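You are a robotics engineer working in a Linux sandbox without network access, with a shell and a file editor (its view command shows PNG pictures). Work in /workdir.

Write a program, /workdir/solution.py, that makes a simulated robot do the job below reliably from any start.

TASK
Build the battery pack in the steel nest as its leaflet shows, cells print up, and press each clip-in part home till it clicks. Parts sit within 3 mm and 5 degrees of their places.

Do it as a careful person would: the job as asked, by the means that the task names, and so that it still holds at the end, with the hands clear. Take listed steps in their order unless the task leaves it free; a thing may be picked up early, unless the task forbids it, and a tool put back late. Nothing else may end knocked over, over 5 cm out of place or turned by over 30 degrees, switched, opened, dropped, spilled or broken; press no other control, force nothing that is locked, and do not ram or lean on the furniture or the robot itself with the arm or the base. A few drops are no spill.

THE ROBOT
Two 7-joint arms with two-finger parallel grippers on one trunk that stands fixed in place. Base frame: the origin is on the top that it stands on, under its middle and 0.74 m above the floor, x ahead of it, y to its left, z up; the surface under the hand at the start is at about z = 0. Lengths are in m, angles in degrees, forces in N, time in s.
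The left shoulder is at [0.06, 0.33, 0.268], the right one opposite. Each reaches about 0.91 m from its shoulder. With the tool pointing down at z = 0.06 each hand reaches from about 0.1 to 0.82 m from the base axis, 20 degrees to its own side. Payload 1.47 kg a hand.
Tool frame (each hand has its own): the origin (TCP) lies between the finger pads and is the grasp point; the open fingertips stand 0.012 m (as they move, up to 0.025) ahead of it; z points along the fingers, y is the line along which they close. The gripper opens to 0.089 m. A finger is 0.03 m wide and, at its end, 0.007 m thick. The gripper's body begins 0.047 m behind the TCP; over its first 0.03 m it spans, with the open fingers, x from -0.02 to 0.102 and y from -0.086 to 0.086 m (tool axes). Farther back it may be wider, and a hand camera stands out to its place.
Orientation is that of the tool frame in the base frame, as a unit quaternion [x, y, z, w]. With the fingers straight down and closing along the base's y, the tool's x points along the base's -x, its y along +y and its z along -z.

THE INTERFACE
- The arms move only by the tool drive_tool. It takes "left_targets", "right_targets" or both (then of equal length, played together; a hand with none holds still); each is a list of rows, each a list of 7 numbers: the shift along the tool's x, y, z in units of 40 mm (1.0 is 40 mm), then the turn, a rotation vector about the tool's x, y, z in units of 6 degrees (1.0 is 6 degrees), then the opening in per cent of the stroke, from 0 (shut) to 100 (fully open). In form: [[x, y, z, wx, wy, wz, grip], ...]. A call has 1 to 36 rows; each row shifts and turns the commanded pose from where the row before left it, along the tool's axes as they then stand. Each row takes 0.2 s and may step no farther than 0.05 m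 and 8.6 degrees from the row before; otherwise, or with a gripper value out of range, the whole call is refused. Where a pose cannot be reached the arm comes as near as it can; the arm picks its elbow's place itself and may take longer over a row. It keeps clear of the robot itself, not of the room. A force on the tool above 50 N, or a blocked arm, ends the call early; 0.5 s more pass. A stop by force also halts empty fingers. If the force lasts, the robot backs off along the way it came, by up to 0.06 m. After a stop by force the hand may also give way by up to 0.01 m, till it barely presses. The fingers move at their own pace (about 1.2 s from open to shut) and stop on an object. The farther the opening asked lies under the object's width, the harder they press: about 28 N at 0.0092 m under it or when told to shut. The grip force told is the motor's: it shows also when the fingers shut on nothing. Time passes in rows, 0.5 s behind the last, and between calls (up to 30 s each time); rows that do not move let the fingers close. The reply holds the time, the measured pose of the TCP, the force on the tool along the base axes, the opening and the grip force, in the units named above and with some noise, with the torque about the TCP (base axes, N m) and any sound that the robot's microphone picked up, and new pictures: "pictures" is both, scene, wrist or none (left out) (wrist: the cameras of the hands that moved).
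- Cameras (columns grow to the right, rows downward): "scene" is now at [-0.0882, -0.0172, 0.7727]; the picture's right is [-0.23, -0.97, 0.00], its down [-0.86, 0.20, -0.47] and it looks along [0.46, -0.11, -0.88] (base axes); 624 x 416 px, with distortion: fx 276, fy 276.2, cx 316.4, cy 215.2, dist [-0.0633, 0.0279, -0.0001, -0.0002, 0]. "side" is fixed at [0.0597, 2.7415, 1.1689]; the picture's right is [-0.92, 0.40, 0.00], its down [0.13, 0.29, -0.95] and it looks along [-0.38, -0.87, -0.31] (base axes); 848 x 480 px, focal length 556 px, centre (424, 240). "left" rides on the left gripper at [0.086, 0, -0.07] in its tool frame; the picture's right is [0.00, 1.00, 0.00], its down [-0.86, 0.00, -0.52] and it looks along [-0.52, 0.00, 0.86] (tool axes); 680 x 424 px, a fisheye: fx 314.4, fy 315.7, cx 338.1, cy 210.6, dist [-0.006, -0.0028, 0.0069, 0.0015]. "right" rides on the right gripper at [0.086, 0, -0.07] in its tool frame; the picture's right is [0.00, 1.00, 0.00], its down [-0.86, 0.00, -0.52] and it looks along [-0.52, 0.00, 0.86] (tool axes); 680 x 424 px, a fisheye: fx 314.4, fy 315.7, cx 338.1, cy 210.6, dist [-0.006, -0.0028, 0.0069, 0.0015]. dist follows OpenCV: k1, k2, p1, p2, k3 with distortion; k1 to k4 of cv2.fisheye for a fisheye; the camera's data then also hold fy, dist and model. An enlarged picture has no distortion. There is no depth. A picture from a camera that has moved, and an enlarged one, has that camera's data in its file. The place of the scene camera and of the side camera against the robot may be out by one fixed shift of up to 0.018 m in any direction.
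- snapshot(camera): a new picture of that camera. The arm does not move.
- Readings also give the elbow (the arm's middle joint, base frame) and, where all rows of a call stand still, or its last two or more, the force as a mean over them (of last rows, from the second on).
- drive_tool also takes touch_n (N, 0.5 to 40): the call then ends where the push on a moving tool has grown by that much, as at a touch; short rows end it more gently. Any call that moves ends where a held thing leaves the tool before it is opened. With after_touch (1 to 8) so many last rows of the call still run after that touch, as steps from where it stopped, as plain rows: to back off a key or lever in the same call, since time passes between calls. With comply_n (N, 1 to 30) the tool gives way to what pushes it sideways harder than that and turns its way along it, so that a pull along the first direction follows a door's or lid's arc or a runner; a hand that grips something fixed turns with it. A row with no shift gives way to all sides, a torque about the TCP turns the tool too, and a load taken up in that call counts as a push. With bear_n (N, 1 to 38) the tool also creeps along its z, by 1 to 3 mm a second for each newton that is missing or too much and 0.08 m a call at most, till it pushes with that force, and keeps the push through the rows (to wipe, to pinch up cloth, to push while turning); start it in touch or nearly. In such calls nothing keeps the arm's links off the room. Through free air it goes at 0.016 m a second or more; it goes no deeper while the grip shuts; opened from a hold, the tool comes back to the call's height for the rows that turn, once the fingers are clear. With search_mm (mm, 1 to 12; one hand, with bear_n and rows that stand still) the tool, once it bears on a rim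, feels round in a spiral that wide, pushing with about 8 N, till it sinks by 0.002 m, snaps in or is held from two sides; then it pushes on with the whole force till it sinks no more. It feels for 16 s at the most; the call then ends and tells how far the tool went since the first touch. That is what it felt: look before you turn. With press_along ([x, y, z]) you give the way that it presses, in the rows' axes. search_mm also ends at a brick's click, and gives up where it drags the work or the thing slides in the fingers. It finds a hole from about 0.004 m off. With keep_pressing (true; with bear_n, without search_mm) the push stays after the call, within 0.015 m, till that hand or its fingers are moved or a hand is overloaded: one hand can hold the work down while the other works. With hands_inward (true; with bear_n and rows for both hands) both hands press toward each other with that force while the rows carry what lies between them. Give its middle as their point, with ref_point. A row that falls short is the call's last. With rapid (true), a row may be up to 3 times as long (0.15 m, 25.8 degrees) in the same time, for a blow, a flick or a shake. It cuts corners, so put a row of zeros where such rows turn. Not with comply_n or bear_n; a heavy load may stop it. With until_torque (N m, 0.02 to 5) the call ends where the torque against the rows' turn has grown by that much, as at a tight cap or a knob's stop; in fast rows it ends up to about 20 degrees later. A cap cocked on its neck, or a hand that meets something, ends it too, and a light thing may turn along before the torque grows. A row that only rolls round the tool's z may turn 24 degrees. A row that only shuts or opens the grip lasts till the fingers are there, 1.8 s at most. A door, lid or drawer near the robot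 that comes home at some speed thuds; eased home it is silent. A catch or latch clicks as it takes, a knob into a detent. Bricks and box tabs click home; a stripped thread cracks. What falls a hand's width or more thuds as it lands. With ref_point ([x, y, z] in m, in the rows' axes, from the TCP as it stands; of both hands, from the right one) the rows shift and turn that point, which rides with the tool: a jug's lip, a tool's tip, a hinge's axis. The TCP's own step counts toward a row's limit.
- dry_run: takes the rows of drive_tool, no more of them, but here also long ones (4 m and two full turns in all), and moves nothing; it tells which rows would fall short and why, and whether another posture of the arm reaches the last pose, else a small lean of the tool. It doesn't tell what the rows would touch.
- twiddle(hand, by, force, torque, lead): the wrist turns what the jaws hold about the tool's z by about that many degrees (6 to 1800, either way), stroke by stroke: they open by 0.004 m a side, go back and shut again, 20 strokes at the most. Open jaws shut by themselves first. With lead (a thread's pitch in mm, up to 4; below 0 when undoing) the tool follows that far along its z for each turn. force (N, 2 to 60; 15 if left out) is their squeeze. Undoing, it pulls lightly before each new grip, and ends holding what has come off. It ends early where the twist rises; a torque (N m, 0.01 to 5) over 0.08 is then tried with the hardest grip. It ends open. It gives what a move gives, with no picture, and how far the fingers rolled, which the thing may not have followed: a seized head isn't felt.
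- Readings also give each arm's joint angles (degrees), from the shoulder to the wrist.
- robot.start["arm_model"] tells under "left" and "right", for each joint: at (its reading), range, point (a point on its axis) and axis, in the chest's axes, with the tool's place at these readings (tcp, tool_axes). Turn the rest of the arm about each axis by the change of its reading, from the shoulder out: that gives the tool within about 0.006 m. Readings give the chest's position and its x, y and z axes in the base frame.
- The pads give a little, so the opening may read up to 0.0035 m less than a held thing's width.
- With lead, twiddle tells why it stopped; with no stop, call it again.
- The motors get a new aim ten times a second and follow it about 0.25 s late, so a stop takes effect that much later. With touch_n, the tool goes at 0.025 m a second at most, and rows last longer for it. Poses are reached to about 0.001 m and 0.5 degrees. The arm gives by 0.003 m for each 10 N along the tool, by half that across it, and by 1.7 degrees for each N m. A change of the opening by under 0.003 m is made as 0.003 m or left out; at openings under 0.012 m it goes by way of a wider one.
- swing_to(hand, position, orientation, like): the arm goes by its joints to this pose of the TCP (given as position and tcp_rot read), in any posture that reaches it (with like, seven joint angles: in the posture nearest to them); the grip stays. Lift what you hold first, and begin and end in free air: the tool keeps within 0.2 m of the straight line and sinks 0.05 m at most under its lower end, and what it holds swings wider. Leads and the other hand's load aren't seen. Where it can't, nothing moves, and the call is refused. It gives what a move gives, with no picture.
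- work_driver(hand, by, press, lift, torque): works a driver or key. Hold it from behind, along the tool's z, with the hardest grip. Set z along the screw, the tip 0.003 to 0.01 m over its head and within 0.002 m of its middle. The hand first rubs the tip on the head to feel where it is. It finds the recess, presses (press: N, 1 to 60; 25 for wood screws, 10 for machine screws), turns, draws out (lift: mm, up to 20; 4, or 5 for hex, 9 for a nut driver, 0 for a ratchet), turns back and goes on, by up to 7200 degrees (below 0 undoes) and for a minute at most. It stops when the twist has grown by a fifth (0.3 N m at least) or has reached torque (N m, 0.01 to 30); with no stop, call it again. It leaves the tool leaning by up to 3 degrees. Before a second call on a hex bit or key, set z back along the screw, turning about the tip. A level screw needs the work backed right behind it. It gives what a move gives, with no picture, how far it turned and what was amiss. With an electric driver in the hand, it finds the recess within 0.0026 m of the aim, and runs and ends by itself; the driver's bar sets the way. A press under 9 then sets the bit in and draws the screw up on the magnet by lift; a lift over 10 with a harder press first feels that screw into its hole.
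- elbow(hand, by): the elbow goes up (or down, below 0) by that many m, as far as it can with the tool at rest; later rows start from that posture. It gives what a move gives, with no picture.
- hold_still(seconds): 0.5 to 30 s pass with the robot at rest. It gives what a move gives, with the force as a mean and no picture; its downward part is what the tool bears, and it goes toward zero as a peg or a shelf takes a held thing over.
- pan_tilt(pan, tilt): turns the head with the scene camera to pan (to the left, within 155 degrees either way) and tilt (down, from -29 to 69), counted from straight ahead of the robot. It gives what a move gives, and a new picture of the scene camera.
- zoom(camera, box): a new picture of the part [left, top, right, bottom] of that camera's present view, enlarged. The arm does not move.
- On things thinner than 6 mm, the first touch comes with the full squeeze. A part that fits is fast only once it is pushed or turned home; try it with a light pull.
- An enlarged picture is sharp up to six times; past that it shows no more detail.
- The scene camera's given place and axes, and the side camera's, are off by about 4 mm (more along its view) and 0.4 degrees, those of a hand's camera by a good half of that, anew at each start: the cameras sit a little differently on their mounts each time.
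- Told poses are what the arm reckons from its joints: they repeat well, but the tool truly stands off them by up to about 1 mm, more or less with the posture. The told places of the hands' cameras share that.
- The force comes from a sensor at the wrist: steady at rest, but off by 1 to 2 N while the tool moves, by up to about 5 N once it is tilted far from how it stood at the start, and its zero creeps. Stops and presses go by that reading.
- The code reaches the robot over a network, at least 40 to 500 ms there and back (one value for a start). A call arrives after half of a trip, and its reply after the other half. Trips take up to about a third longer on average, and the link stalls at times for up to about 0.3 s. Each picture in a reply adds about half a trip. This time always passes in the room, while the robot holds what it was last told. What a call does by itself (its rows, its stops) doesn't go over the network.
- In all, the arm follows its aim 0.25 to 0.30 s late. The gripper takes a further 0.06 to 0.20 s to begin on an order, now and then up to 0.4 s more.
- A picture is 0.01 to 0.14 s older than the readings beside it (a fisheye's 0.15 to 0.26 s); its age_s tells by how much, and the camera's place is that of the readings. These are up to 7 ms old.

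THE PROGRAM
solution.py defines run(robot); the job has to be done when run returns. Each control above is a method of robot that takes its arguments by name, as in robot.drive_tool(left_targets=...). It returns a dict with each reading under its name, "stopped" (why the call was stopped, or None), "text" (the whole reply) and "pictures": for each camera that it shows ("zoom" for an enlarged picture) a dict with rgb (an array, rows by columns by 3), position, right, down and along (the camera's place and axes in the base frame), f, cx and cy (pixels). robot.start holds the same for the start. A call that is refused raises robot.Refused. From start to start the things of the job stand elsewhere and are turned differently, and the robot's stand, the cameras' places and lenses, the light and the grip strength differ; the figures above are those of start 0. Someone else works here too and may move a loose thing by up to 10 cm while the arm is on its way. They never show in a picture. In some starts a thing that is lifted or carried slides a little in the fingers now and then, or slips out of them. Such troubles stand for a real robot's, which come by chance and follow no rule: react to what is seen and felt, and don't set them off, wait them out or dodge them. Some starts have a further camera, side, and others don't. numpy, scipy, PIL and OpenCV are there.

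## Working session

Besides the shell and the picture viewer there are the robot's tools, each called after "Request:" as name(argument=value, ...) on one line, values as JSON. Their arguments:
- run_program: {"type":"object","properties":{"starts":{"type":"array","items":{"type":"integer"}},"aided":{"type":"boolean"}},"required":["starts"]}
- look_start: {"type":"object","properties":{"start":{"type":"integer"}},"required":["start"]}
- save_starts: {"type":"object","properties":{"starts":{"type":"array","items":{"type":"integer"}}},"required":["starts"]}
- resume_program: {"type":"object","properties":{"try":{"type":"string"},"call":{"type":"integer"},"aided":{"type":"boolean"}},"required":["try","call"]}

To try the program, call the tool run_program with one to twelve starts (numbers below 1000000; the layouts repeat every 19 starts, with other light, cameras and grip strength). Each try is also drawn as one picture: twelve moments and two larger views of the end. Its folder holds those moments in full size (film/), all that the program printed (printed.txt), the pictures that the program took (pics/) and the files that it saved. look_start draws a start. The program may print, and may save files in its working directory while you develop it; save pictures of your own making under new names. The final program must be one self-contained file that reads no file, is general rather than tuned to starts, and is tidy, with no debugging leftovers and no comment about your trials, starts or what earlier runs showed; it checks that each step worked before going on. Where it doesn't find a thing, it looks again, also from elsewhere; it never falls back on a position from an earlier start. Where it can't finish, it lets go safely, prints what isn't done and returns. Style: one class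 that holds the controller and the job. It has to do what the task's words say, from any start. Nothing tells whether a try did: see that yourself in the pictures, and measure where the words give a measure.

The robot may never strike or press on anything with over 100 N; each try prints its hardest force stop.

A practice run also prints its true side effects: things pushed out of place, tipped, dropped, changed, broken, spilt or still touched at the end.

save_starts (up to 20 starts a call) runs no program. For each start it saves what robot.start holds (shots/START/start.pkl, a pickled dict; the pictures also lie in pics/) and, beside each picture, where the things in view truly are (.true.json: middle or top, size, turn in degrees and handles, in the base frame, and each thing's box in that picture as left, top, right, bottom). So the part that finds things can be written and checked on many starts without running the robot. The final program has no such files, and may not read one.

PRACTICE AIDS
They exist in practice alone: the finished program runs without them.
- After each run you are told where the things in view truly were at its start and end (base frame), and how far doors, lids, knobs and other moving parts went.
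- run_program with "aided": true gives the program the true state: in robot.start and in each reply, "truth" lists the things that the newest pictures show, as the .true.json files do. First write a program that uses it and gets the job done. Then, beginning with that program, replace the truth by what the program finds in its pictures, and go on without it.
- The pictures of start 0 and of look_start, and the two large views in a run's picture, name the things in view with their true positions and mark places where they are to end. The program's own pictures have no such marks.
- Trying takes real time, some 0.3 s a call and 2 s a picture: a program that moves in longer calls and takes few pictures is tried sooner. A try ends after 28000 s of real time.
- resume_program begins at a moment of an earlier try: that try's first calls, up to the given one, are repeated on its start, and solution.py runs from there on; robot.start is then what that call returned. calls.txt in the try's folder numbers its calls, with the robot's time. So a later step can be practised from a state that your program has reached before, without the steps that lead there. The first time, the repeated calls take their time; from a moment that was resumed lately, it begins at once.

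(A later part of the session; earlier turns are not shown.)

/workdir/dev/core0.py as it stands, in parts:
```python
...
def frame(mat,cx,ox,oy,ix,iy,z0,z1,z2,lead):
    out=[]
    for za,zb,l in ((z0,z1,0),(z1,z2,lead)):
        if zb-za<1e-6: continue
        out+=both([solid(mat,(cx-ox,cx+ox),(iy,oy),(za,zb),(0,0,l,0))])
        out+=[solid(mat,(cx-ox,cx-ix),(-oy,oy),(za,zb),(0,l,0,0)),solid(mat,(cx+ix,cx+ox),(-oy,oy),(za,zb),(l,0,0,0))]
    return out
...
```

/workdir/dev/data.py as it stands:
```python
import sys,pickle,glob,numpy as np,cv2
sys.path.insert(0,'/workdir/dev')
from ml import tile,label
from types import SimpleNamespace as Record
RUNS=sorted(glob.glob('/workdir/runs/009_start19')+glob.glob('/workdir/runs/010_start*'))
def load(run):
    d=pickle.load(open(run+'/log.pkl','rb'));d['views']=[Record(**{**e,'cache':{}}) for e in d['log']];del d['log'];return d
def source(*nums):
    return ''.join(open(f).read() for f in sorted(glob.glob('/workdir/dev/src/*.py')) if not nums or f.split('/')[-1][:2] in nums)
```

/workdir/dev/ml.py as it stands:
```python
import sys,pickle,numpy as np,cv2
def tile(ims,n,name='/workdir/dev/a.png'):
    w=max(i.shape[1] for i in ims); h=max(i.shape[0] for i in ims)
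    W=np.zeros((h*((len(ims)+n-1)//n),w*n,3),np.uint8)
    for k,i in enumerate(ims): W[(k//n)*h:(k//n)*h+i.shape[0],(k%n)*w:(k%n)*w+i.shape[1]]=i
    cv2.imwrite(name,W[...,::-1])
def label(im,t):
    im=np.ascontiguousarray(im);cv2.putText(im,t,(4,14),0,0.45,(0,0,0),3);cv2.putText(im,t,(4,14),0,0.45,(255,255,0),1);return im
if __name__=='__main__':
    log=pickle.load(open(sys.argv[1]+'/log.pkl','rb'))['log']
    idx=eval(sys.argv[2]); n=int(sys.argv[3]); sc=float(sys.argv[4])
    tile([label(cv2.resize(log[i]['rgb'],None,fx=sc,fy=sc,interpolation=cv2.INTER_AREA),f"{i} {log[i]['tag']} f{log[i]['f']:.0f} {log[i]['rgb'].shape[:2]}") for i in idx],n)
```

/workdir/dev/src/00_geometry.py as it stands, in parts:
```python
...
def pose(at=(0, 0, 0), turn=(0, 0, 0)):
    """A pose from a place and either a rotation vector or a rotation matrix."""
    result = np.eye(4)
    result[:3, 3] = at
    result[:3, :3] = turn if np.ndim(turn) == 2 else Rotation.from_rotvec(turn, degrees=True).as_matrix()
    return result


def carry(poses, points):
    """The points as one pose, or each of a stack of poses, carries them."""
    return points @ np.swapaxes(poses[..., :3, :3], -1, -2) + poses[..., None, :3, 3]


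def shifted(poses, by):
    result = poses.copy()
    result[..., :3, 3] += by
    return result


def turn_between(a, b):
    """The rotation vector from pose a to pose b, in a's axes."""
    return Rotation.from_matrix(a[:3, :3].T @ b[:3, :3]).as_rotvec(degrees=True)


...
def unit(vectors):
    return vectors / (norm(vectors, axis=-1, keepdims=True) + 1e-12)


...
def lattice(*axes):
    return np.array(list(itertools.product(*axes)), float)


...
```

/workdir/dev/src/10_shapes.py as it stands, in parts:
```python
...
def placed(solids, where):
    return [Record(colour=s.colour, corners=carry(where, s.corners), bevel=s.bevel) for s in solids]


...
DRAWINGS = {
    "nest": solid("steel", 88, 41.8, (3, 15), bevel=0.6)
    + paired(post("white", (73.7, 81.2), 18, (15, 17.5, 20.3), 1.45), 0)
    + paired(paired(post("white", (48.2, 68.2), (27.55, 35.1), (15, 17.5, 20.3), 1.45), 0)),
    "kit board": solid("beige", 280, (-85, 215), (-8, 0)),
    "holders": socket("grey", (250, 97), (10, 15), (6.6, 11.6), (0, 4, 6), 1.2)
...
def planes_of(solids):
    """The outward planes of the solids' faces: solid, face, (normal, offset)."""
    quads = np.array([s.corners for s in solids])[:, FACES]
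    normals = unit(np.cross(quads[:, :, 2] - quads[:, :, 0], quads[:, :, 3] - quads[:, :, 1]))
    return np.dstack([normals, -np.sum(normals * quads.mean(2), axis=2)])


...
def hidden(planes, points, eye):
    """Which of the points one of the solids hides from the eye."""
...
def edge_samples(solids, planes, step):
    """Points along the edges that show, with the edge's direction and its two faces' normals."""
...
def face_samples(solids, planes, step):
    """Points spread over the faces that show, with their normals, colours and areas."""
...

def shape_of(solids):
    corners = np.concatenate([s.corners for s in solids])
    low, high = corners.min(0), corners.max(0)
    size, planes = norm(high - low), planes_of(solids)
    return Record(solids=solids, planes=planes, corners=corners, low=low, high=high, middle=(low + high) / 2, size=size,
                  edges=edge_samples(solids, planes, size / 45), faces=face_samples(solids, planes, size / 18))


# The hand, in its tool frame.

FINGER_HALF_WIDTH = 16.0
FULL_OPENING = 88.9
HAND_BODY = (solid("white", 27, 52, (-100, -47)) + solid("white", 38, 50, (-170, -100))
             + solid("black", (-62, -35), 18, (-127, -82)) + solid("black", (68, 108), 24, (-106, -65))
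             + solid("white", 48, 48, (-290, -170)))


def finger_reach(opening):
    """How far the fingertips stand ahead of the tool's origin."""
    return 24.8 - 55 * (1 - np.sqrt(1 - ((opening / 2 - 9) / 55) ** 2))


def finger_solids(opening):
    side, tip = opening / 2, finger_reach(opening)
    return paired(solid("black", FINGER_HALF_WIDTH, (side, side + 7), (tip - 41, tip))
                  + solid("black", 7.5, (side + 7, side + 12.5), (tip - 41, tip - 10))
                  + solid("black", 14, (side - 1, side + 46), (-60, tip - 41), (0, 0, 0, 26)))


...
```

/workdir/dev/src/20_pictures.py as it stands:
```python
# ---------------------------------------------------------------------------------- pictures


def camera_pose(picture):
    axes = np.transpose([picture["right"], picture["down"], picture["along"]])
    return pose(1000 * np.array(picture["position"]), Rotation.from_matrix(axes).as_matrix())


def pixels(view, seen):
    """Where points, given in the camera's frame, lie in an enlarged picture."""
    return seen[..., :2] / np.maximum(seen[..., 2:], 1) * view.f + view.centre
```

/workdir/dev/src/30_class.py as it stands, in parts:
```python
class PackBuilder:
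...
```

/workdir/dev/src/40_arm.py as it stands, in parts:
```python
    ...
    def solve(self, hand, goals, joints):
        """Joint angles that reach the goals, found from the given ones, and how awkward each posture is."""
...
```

View /workdir/dev/a.png

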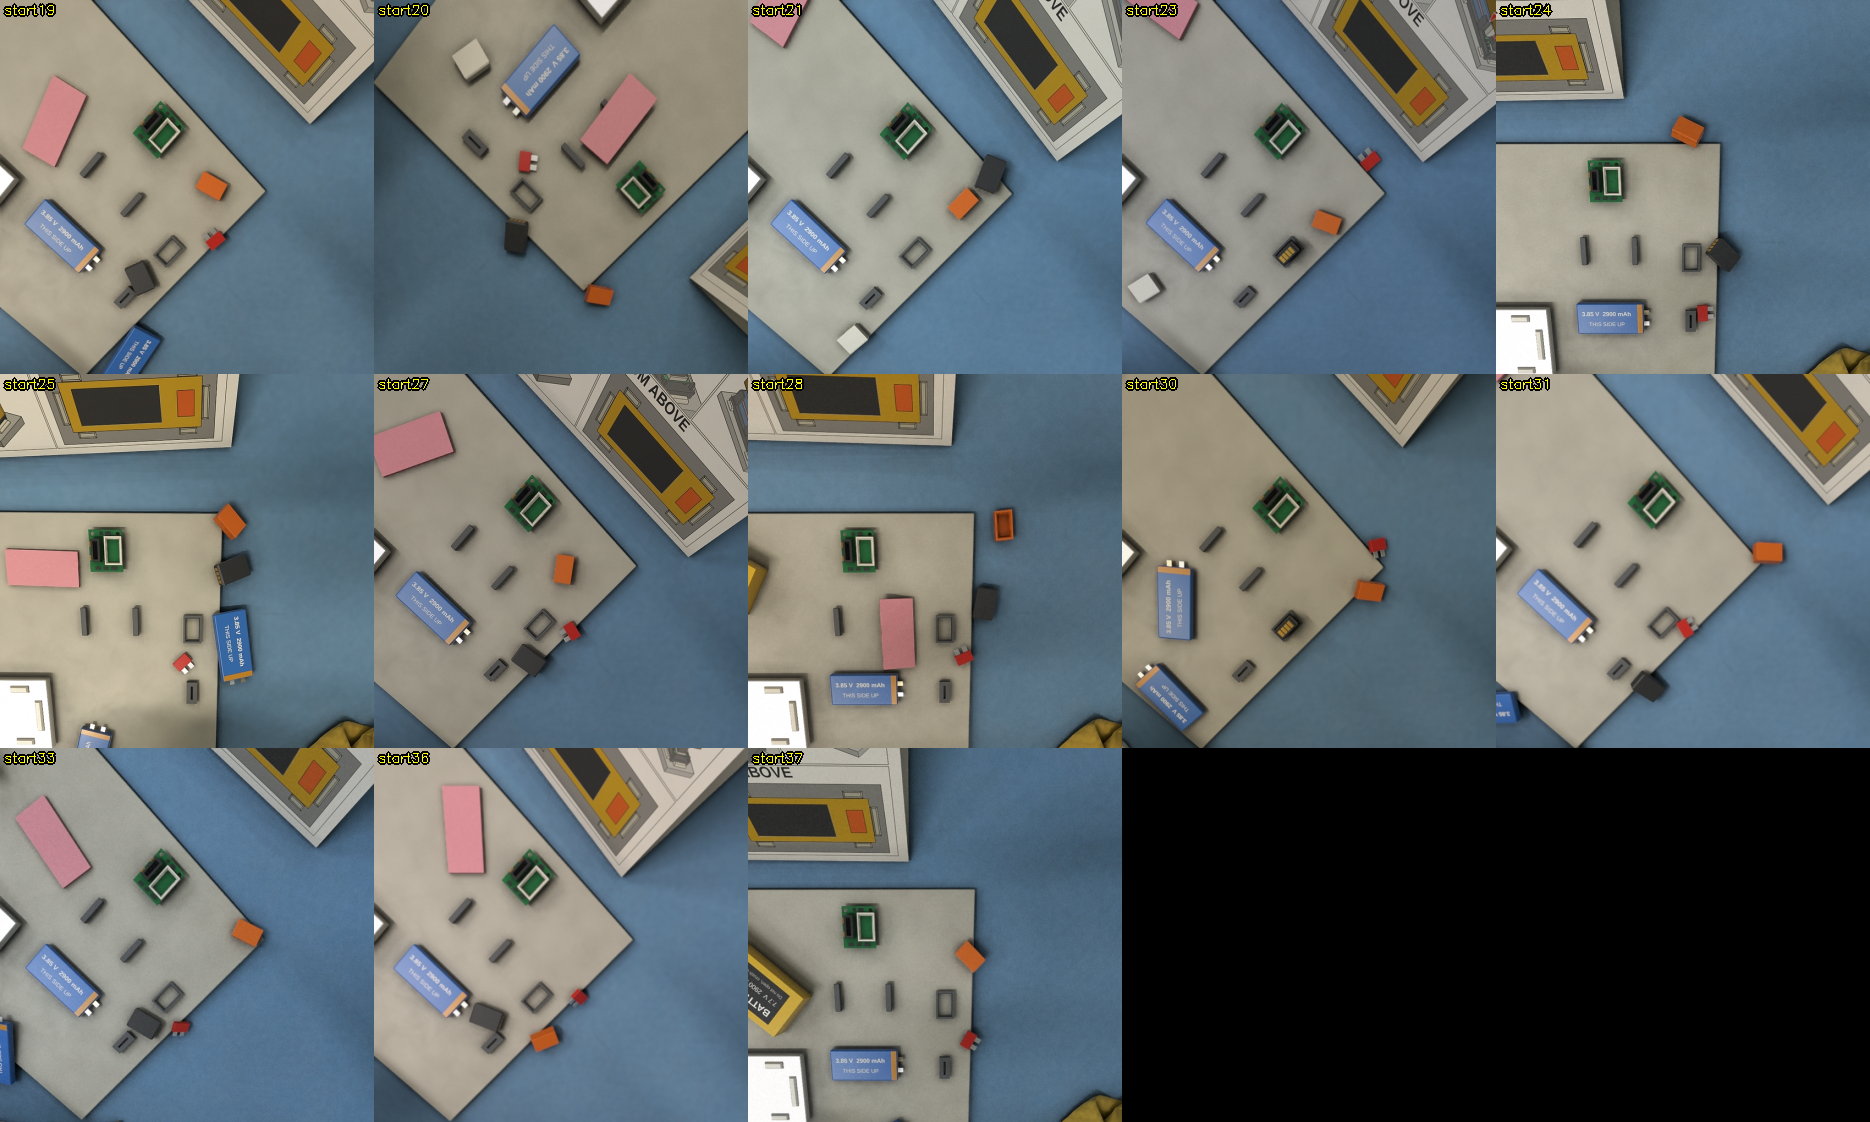

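```bash
cd /workdir/dev/src
python3 - <<'EOF'
s=open('10_shapes.py').read()
old=s[s.index('def shape_of(solids):'):s.index('# The hand, in its tool frame.')]
new='''def shape_of(solids):
    corners = np.concatenate([s.corners for s in solids])
    low, high = corners.min(0), corners.max(0)
    size, planes = norm(high - low), planes_of(solids)
    return Record(solids=solids, planes=planes, corners=corners, low=low, high=high, middle=(low + high) / 2, size=size,
                  edges=edge_samples(solids, planes, size / 40), faces=face_samples(solids, planes, size / 18))


def resting_turns(shape, tilts):
    """The ways in which a shape can lie: on any face that it can stand on, the broad ones also tilted."""
    turns, extent = [], shape.high - shape.low
    for up in np.vstack([np.eye(3), -np.eye(3)]):
        footing = extent[up == 0].min() / (extent @ np.abs(up))
        if footing > 0.24:
            flat = pose(turn=Rotation.align_vectors([Z], [up])[0].as_matrix())
            leans = [pose(turn=tilt * np.array([np.cos(a), np.sin(a), 0])) for tilt in tilts if footing > 0.9
                     for a in np.linspace(0, 2 * np.pi, tilt // 2, endpoint=False)]
            turns += [pose(turn=yaw * Z) @ lean @ flat for lean in [np.eye(4)] + leans for yaw in range(0, 360, 9)]
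    return np.array(turns) @ pose(-shape.middle)


SHAPES = {kind: shape_of(solids) for kind, solids in DRAWINGS.items()}
SHAPES["kit"] = shape_of(DRAWINGS["kit board"] + DRAWINGS["nest"])

'''
s=s.replace(old,new);open('10_shapes.py','w').write(s)
EOF
cat >> 20_pictures.py <<'EOF'
def softened(view, blur):
    """The picture, blurred, on a scale on which steps in dark and in bright parts count alike."""
    level = max(0, round(2 * np.log2(blur / 0.8)))
    if level not in view.cache:
        view.cache[level] = cv2.GaussianBlur(np.sqrt(view.rgb.astype(np.float32) / 255 + 0.002), (0, 0), 0.8 * 2 ** (level / 2))
    return view.cache[level]


def read_off(image, at):
    at = at.astype(np.float32)
    return cv2.remap(image, at[..., 0], at[..., 1], cv2.INTER_LINEAR, borderMode=cv2.BORDER_REPLICATE)


def in_picture(view, at):
    return np.all((at > 4) & (at < np.array(view.rgb.shape[1::-1]) - 5), axis=-1)


def edges_across(view, at, normals, step):
    """Looks for steps in colour along each normal: their offsets, in steps, and their strengths."""
    offsets = np.arange(-8, 9)
    image, line = softened(view, 0.6 * step), at[:, None] + step * offsets[:, None] * normals[:, None]
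    sideways = 2 * step * normals[:, None, ::-1] * [1, -1]
    profile = sum(read_off(image, line + k * sideways) for k in (-1, 0, 1)) / 3
    slope = norm(profile[:, 2:] - profile[:, :-2], axis=2)
    before, here, after = slope[:, :-2], slope[:, 1:-1], slope[:, 2:]
    fine = np.clip(0.5 * (before - after) / np.minimum(before - 2 * here + after, -1e-9), -0.5, 0.5)
    return offsets[2:-2] + fine, ((here >= before) & (here > after)) * here ** 2 / (here ** 2 + 0.02 ** 2)


def edge_maps(image):
    """For eight directions of the normal: how much of an edge each pixel is."""
    dx, dy = (cv2.Sobel(image, cv2.CV_32F, *order) / 8 for order in ((1, 0), (0, 1)))
    xx, xy, yy = (np.sum(a * b, axis=2) for a, b in ((dx, dx), (dx, dy), (dy, dy)))
    energy = xx + yy + 1e-9
    maps = [energy / (energy + 0.025 ** 2) * ((xx * np.cos(a) ** 2 + xy * np.sin(2 * a) + yy * np.sin(a) ** 2) / energy) ** 4
            for a in np.arange(8) * np.pi / 8]
    return [cv2.GaussianBlur(m.astype(np.float32), (0, 0), 0.6) for m in maps]


def outline_seen(edges, eye):
    """Where the edges appear from the eye, allowing for their bevels; which face it; which are silhouette."""
    sight = unit(eye - edges.points)
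    first, second = np.sum(sight * edges.first, axis=1), np.sum(sight * edges.second, axis=1)
    outward, grazing = unit(edges.first + edges.second), unit(np.cross(edges.along, sight))
    grazing *= np.sign(np.sum(grazing * outward, axis=1))[:, None]
    silhouette = first * second < 0
    points = edges.points + edges.bevel * (np.where(silhouette[:, None], grazing, outward) - edges.first - edges.second)
    return points, np.maximum(first, second) > 0.03, silhouette


EOF
cat > 55_match.py <<'EOF'
    # --------------------------------------------------------- matching drawings to pictures

    def screens(self, view, others):
        """The planes of all that can hide something in this picture: the hand and the other solids."""
        return planes_of(placed(finger_solids(view.opening) + HAND_BODY[:1], view.tool) + others)

    def in_sight(self, shape, where, view, screens, points):
        """Which of these points of a shape at this pose the picture shows."""
        camera, world = self.camera(view), carry(where, points)
        eye = carry(inv(where), camera[None, :3, 3])[0]
        shown = in_picture(view, pixels(view, carry(inv(camera), world)))
        shown[shown] = ~hidden(shape.planes, points[shown], eye)
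        shown[shown] = ~hidden(screens, world[shown] + 1.5 * unit(camera[:3, 3] - world[shown]), camera[:3, 3])
        return shown

    def trace(self, shape, where, view, shown, step):
        """Compares the shape's edges with a picture, in steps of about the given length.

        Gives the steps in colour that lie across each edge point, how the point moves with the
        shape's and with the camera's pose, and what weight it deserves.
        """
        into_camera = inv(self.camera(view)) @ where
        points, facing, silhouette = outline_seen(shape.edges, inv(into_camera)[:3, 3])
        use = np.flatnonzero(facing & shown)
        if len(use) < 8:
            return None
        seen = carry(into_camera, points[use])
        at = pixels(view, seen)
        along = pixels(view, seen + 0.1 * shape.edges.along[use] @ into_camera[:3, :3].T) - at
        normals = unit(along[:, ::-1] * [1, -1])
        pixel_step = max(0.7, step * view.f / np.median(seen[:, 2]))
        offsets, strengths = edges_across(view, at, normals, pixel_step)
        slope = np.c_[normals, -np.sum(normals * seen[:, :2], axis=1) / seen[:, 2]] * view.f / seen[:, 2:] / pixel_step
        own = slope @ into_camera[:3, :3]
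        return Record(offsets=offsets, strengths=strengths, at=at,
                      by_pose=np.c_[own, np.radians(np.cross(points[use] - shape.middle, own))],
                      by_camera=-np.c_[slope, np.radians(np.cross(seen, slope))],
                      weight=np.where(silhouette[use], 1, 0.6) * np.clip(norm(along, axis=1) * seen[:, 2] / view.f / 0.1, 0, 1))

    def fit(self, shape, start, views, others, reach, slack=(20, 20), calibrate=False):
        """The pose near the start at which the shape's edges lie on those in the pictures.

        reach is how far the edges may be off, slack how far the pose is expected to be (mm,
        degrees). With calibrate, the camera's place on its hand is corrected along with it.
        """
        where, centre = start, pose(shape.middle)
        screens = [self.screens(view, others) for view in views]
        firmness = np.repeat([*slack, 4, 0.4] if calibrate else [*slack, 1e-4, 1e-4], 3) ** -2.0
        moved = np.zeros(12)
        finest = max(0.1, shape.size / 900)
        steps = np.geomspace(max(reach / 3, finest), finest, int(np.log2(max(reach / 3 / finest, 1))) + 2)
        for step in np.r_[steps[0], steps]:
            traces = [self.trace(shape, where, view, self.in_sight(shape, where, view, planes, shape.edges.points), step)
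                      for view, planes in zip(views, screens)]
            traces = [t for t in traces if t]
            if not traces:
                break
            slopes = np.vstack([np.c_[t.by_pose, t.by_camera] for t in traces])
            offsets, strengths, weight = (np.concatenate([getattr(t, key) for t in traces]) for key in ("offsets", "strengths", "weight"))
            change = np.zeros(12)
            for width in np.geomspace(3, 1, 7):
                share = strengths * np.exp(-0.5 * ((offsets - (slopes @ change)[:, None]) / width) ** 2)
                total = share.sum(1)
                trust = 0.15 * weight * total / (total + 0.2) / width ** 2
                aimed = np.sum(share * offsets, axis=1) / (total + 1e-9)
                change = np.linalg.solve(slopes.T @ (trust[:, None] * slopes) + np.diag(firmness),
                                         slopes.T @ (trust * aimed) - firmness * moved)
            moved += change
            where = where @ centre @ pose(change[:3], change[3:6]) @ inv(centre)
            if calibrate:
                hand = views[0].hand
                self.correction[hand] = self.correction.get(hand, np.eye(4)) @ pose(change[6:9], change[9:])
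        return where

    def judge(self, shape, where, views, others):
        """How well the pictures bear out the shape at this pose."""
        support, weight = [np.zeros(0)], [np.zeros(0)]
        agreement, area, colours = [np.zeros(0)], [np.zeros(0)], [np.zeros(0, str)]
        for view in views:
            screens, faces = self.screens(view, others), shape.faces
            trace = self.trace(shape, where, view, self.in_sight(shape, where, view, screens, shape.edges.points), shape.size / 300)
            if trace:
                support.append(np.max(trace.strengths * np.exp(-0.5 * (trace.offsets / 1.3) ** 2), axis=1))
                weight.append(trace.weight)
            into_camera = inv(self.camera(view)) @ where
            facing = np.sum(unit(inv(into_camera)[:3, 3] - faces.points) * faces.normals, axis=1)
            use = np.flatnonzero((facing > 0.2) & self.in_sight(shape, where, view, screens, faces.points))
            if len(use):
                tones = read_off(softened(view, 1.5), pixels(view, carry(into_camera, faces.points[use]))[None])[0]
                agreement.append(self.likeness(view.hand, tones, faces.colours[use]))
                area.append(faces.areas[use] * facing[use])
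                colours.append(faces.colours[use])
        support, weight, agreement, area, colours = map(np.concatenate, (support, weight, agreement, area, colours))
        by_colour = {c: (area[colours == c].sum(), np.average(agreement[colours == c], weights=area[colours == c])) for c in set(colours)}
        return Record(pose=where, edges=support @ weight / (weight.sum() + 1), colour=agreement @ area / (area.sum() + 1),
                      evidence=(support - 0.3) @ weight / (120 * len(views)), by_colour=by_colour)

    def flattened(self, view, centre, half, cell):
        """The picture as it falls on the level plane through the centre, and which cells of that it covers."""
        steps = cell * np.arange(-half, half + 1)
        seen = carry(inv(self.camera(view)), centre + np.dstack([*np.meshgrid(steps, steps), np.zeros((len(steps),) * 2)]))
        at = pixels(view, seen)
        return read_off(softened(view, 0.45 * cell * view.f / seen[half, half, 2]), at), in_picture(view, at) & (seen[..., 2] > 1)

    def search(self, shape, views, centre, span, turns, floors, cell=None):
        """Tries the shape in all the turns, resting at each of the heights, within the span of the centre.

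        Gives the best score and pose for each turn, the best first.
        """
        cell = cell or shape.size / 22
        reach, rim = int(np.ceil(span / cell)), int((0.75 * shape.size + 15) / cell)
        rests = np.array([-carry(turns, shape.corners)[..., 2].min(1) + floor for floor in floors]).ravel()
        tries = shifted(np.tile(turns, (len(floors), 1, 1)), centre * [1, 1, 0] + rests[:, None] * Z)
        middle = np.array([*centre[:2], np.median(rests)])
        edges, faces = (np.linspace(0, len(s.points) - 1, n).astype(int) for s, n in ((shape.edges, 150), (shape.faces, 70)))
        points = np.vstack([shape.edges.points[edges], shape.faces.points[faces]])
        first, second = (np.vstack([n[edges], shape.faces.normals[faces]]) for n in (shape.edges.first, shape.edges.second))
        sights = unit(lattice(*[(-1, -0.35, 0.35, 1)] * 3))
        shown = np.array([~hidden(shape.planes, points, shape.middle + 400 * sight) for sight in sights])
        colours, colour_index = np.unique(shape.faces.colours[faces], return_inverse=True)
        scores = np.zeros((len(tries), 2 * reach + 1, 2 * reach + 1), np.float32)
        for view in views:
            image, covered = self.flattened(view, middle, reach + rim, cell)
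            maps = edge_maps(image) + [self.likeness(view.hand, image, np.array(c)) for c in colours]
            windows = np.lib.stride_tricks.sliding_window_view(np.where(covered, maps, 0.15).astype(np.float32), scores.shape[1:], (1, 2))
            eye, world = self.camera(view)[:3, 3], carry(tries, points)
            cast, ahead = (eye[:2] + (p - eye)[..., :2] * (middle[2] - eye[2]) / (p - eye)[..., 2:]
                           for p in (world, carry(tries, shape.edges.points[edges] + shape.edges.along[edges])))
            along = ahead - cast[:, :len(edges)]
            layer = np.c_[np.round(np.arctan2(along[..., 0], -along[..., 1]) * 8 / np.pi).astype(int) % 8,
                          np.tile(8 + colour_index, (len(tries), 1))]
            at = np.clip(np.round((cast - middle[:2]) / cell).astype(int) + rim, 0, 2 * rim)
            sight = unit(carry(inv(tries), eye[None])[:, 0] - shape.middle)
            facing = sight @ first.T, sight @ second.T
            weight = shown[np.argmax(sight @ sights.T, axis=1)] * (np.maximum(*facing) > 0.1) * np.where(facing[0] * facing[1] < 0, 1, 0.4)
            weight[:, :len(edges)] *= np.minimum(norm(along, axis=2), 1)
            weight[:, len(edges):] *= np.maximum(facing[0][:, len(edges):], 0) * shape.faces.areas[faces]
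            for group, share in ((slice(len(edges)), 0.7), (slice(len(edges), None), 0.3)):
                weight[:, group] *= share / len(views) / (weight[:, group].sum(1, keepdims=True) + 1e-6)
            for k, w in enumerate(weight.astype(np.float32)):
                use = np.flatnonzero(w)
                scores[k] += np.tensordot(w[use], windows[layer[k, use], at[k, use, 1], at[k, use, 0]], 1)
        row, column = np.unravel_index(scores.reshape(len(tries), -1).argmax(1), scores.shape[1:])
        best = scores.max((1, 2))
        order = np.argsort(-best)
        return best[order], shifted(tries, cell * np.c_[column - reach, row - reach, 0 * row])[order]

EOF
cd /workdir; cat > dev/p1.py <<'EOF'
from data import *
import time
exec(source('00','10','20','30','40','50','55'))
np.set_printoptions(suppress=True,linewidth=200,precision=2)
def likeness(self,hand,tones,colours): return np.full(tones.shape[:-1],0.5,np.float32)
PackBuilder.likeness=likeness
def builder():
    return PackBuilder(Record(start=pickle.load(open('/workdir/shots/0/start.pkl','rb'))))
def overlay(b,shape,T,v,others=[],size=300,gam=0.8):
    tr=b.trace(shape,T,v,b.in_sight(shape,T,v,b.screens(v,others),shape.edges.points),shape.size/300)
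    im=(255*(v.rgb/255.)**gam).astype(np.uint8)
    if tr is None: return cv2.resize(im,(size,size))
    c=(tr.at.min(0)+tr.at.max(0))/2;h=(tr.at.max(0)-tr.at.min(0)).max()/2*1.15;sc=size/2/h
    im=cv2.warpAffine(im,np.array([[sc,0,size/2-sc*c[0]],[0,sc,size/2-sc*c[1]]]),(size,size),flags=cv2.INTER_AREA)
    sup=np.max(tr.strengths*np.exp(-0.5*(tr.offsets/1.3)**2),1)
    for q,s in zip((tr.at-c)*sc+size/2,sup): cv2.circle(im,(int(q[0]*16),int(q[1]*16)),12,(0,255,255) if s>0.25 else (255,0,255),-1,cv2.LINE_AA,4)
    return im
if __name__=='__main__':
  out={}
  for run in RUNS:
    d=load(run);V=d['views'];b=builder();b.nest=d['nest']
    t=time.time();N=b.fit(SHAPES['nest'],b.nest,V[9:13],[],8,calibrate=True);b.nest=N;b.table=N[2,3]-8
    j=b.judge(SHAPES['nest'],N,V[9:13],[]);C=b.correction['right']
    print(run[-7:],N[:3,3],turn_between(d['nest'],N),'cam',C[:3,3],turn_between(np.eye(4),C),round(j.edges,2),round(time.time()-t,1))
    out[run]=dict(nest=N,cal=C)
  pickle.dump(out,open('/workdir/dev/cal.pkl','wb'))
EOF
cd dev; python3 p1.py
```

```text
start19 [270.34 -78.47   6.52] [0.17 0.02 0.17] cam [-1.76 -1.43  1.26] [-0.14 -0.06  0.44] 0.82 0.3
start20 [270.05 -79.76   7.42] [ 0.16 -0.05  0.16] cam [ 1.6  -0.01 -2.01] [ 0.12 -0.22 -0.2 ] 0.83 0.2
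start21 [271.45 -80.36   7.32] [ 0.14 -0.18 -0.01] cam [-0.85 -0.83  1.2 ] [ 0.15 -0.15 -0.1 ] 0.86 0.2
start23 [270.64 -79.05   6.96] [ 0.1  -0.02 -0.05] cam [-0.18  0.47 -2.38] [0.08 0.02 0.06] 0.83 0.2
start24 [ 270.87 -279.63    7.31] [-0.13  0.07  0.33] cam [-0.61 -0.69 -2.41] [ 0.04  0.2  -0.07] 0.83 0.2
start25 [ 220.11 -129.31    6.63] [-0.03 -0.13 -0.1 ] cam [2.86 0.56 1.78] [ 0.15 -0.08  0.05] 0.86 0.2
start27 [271.09 -79.63   7.51] [ 0.13  0.02 -0.11] cam [ 2.67  0.99 -0.51] [ 0.09 -0.36  0.14] 0.84 0.2
start28 [ 271.16 -379.25    6.67] [0.23 0.06 0.1 ] cam [ 0.18  0.07 -0.21] [-0.26  0.13 -0.05] 0.83 0.2
start30 [ 269.17 -130.61   13.03] [-0.37 -0.99  0.07] cam [-4.95  6.69 -6.6 ] [0.57 0.09 0.24] 0.73 0.2
start31 [271.08 -78.89   6.13] [0.27 0.04 0.37] cam [-2.47  0.45  4.4 ] [-0.07  0.53 -0.36] 0.83 0.2
start33 [269.38 -80.09   6.29] [ 0.22  0.13 -0.14] cam [ 0.57 -0.34 -4.69] [-0.11 -0.24  0.11] 0.82 0.2
start36 [ 269.56 -180.41    7.09] [ 0.45 -0.03  0.22] cam [ 1.7   0.02 -3.29] [-0.16  0.22 -0.06] 0.85 0.2
start37 [ 271.11 -280.61    7.66] [-0.01 -0.23 -0.35] cam [-0.57  0.27 -0.68] [ 0.08 -0.27  0.27] 0.83 0.2
```

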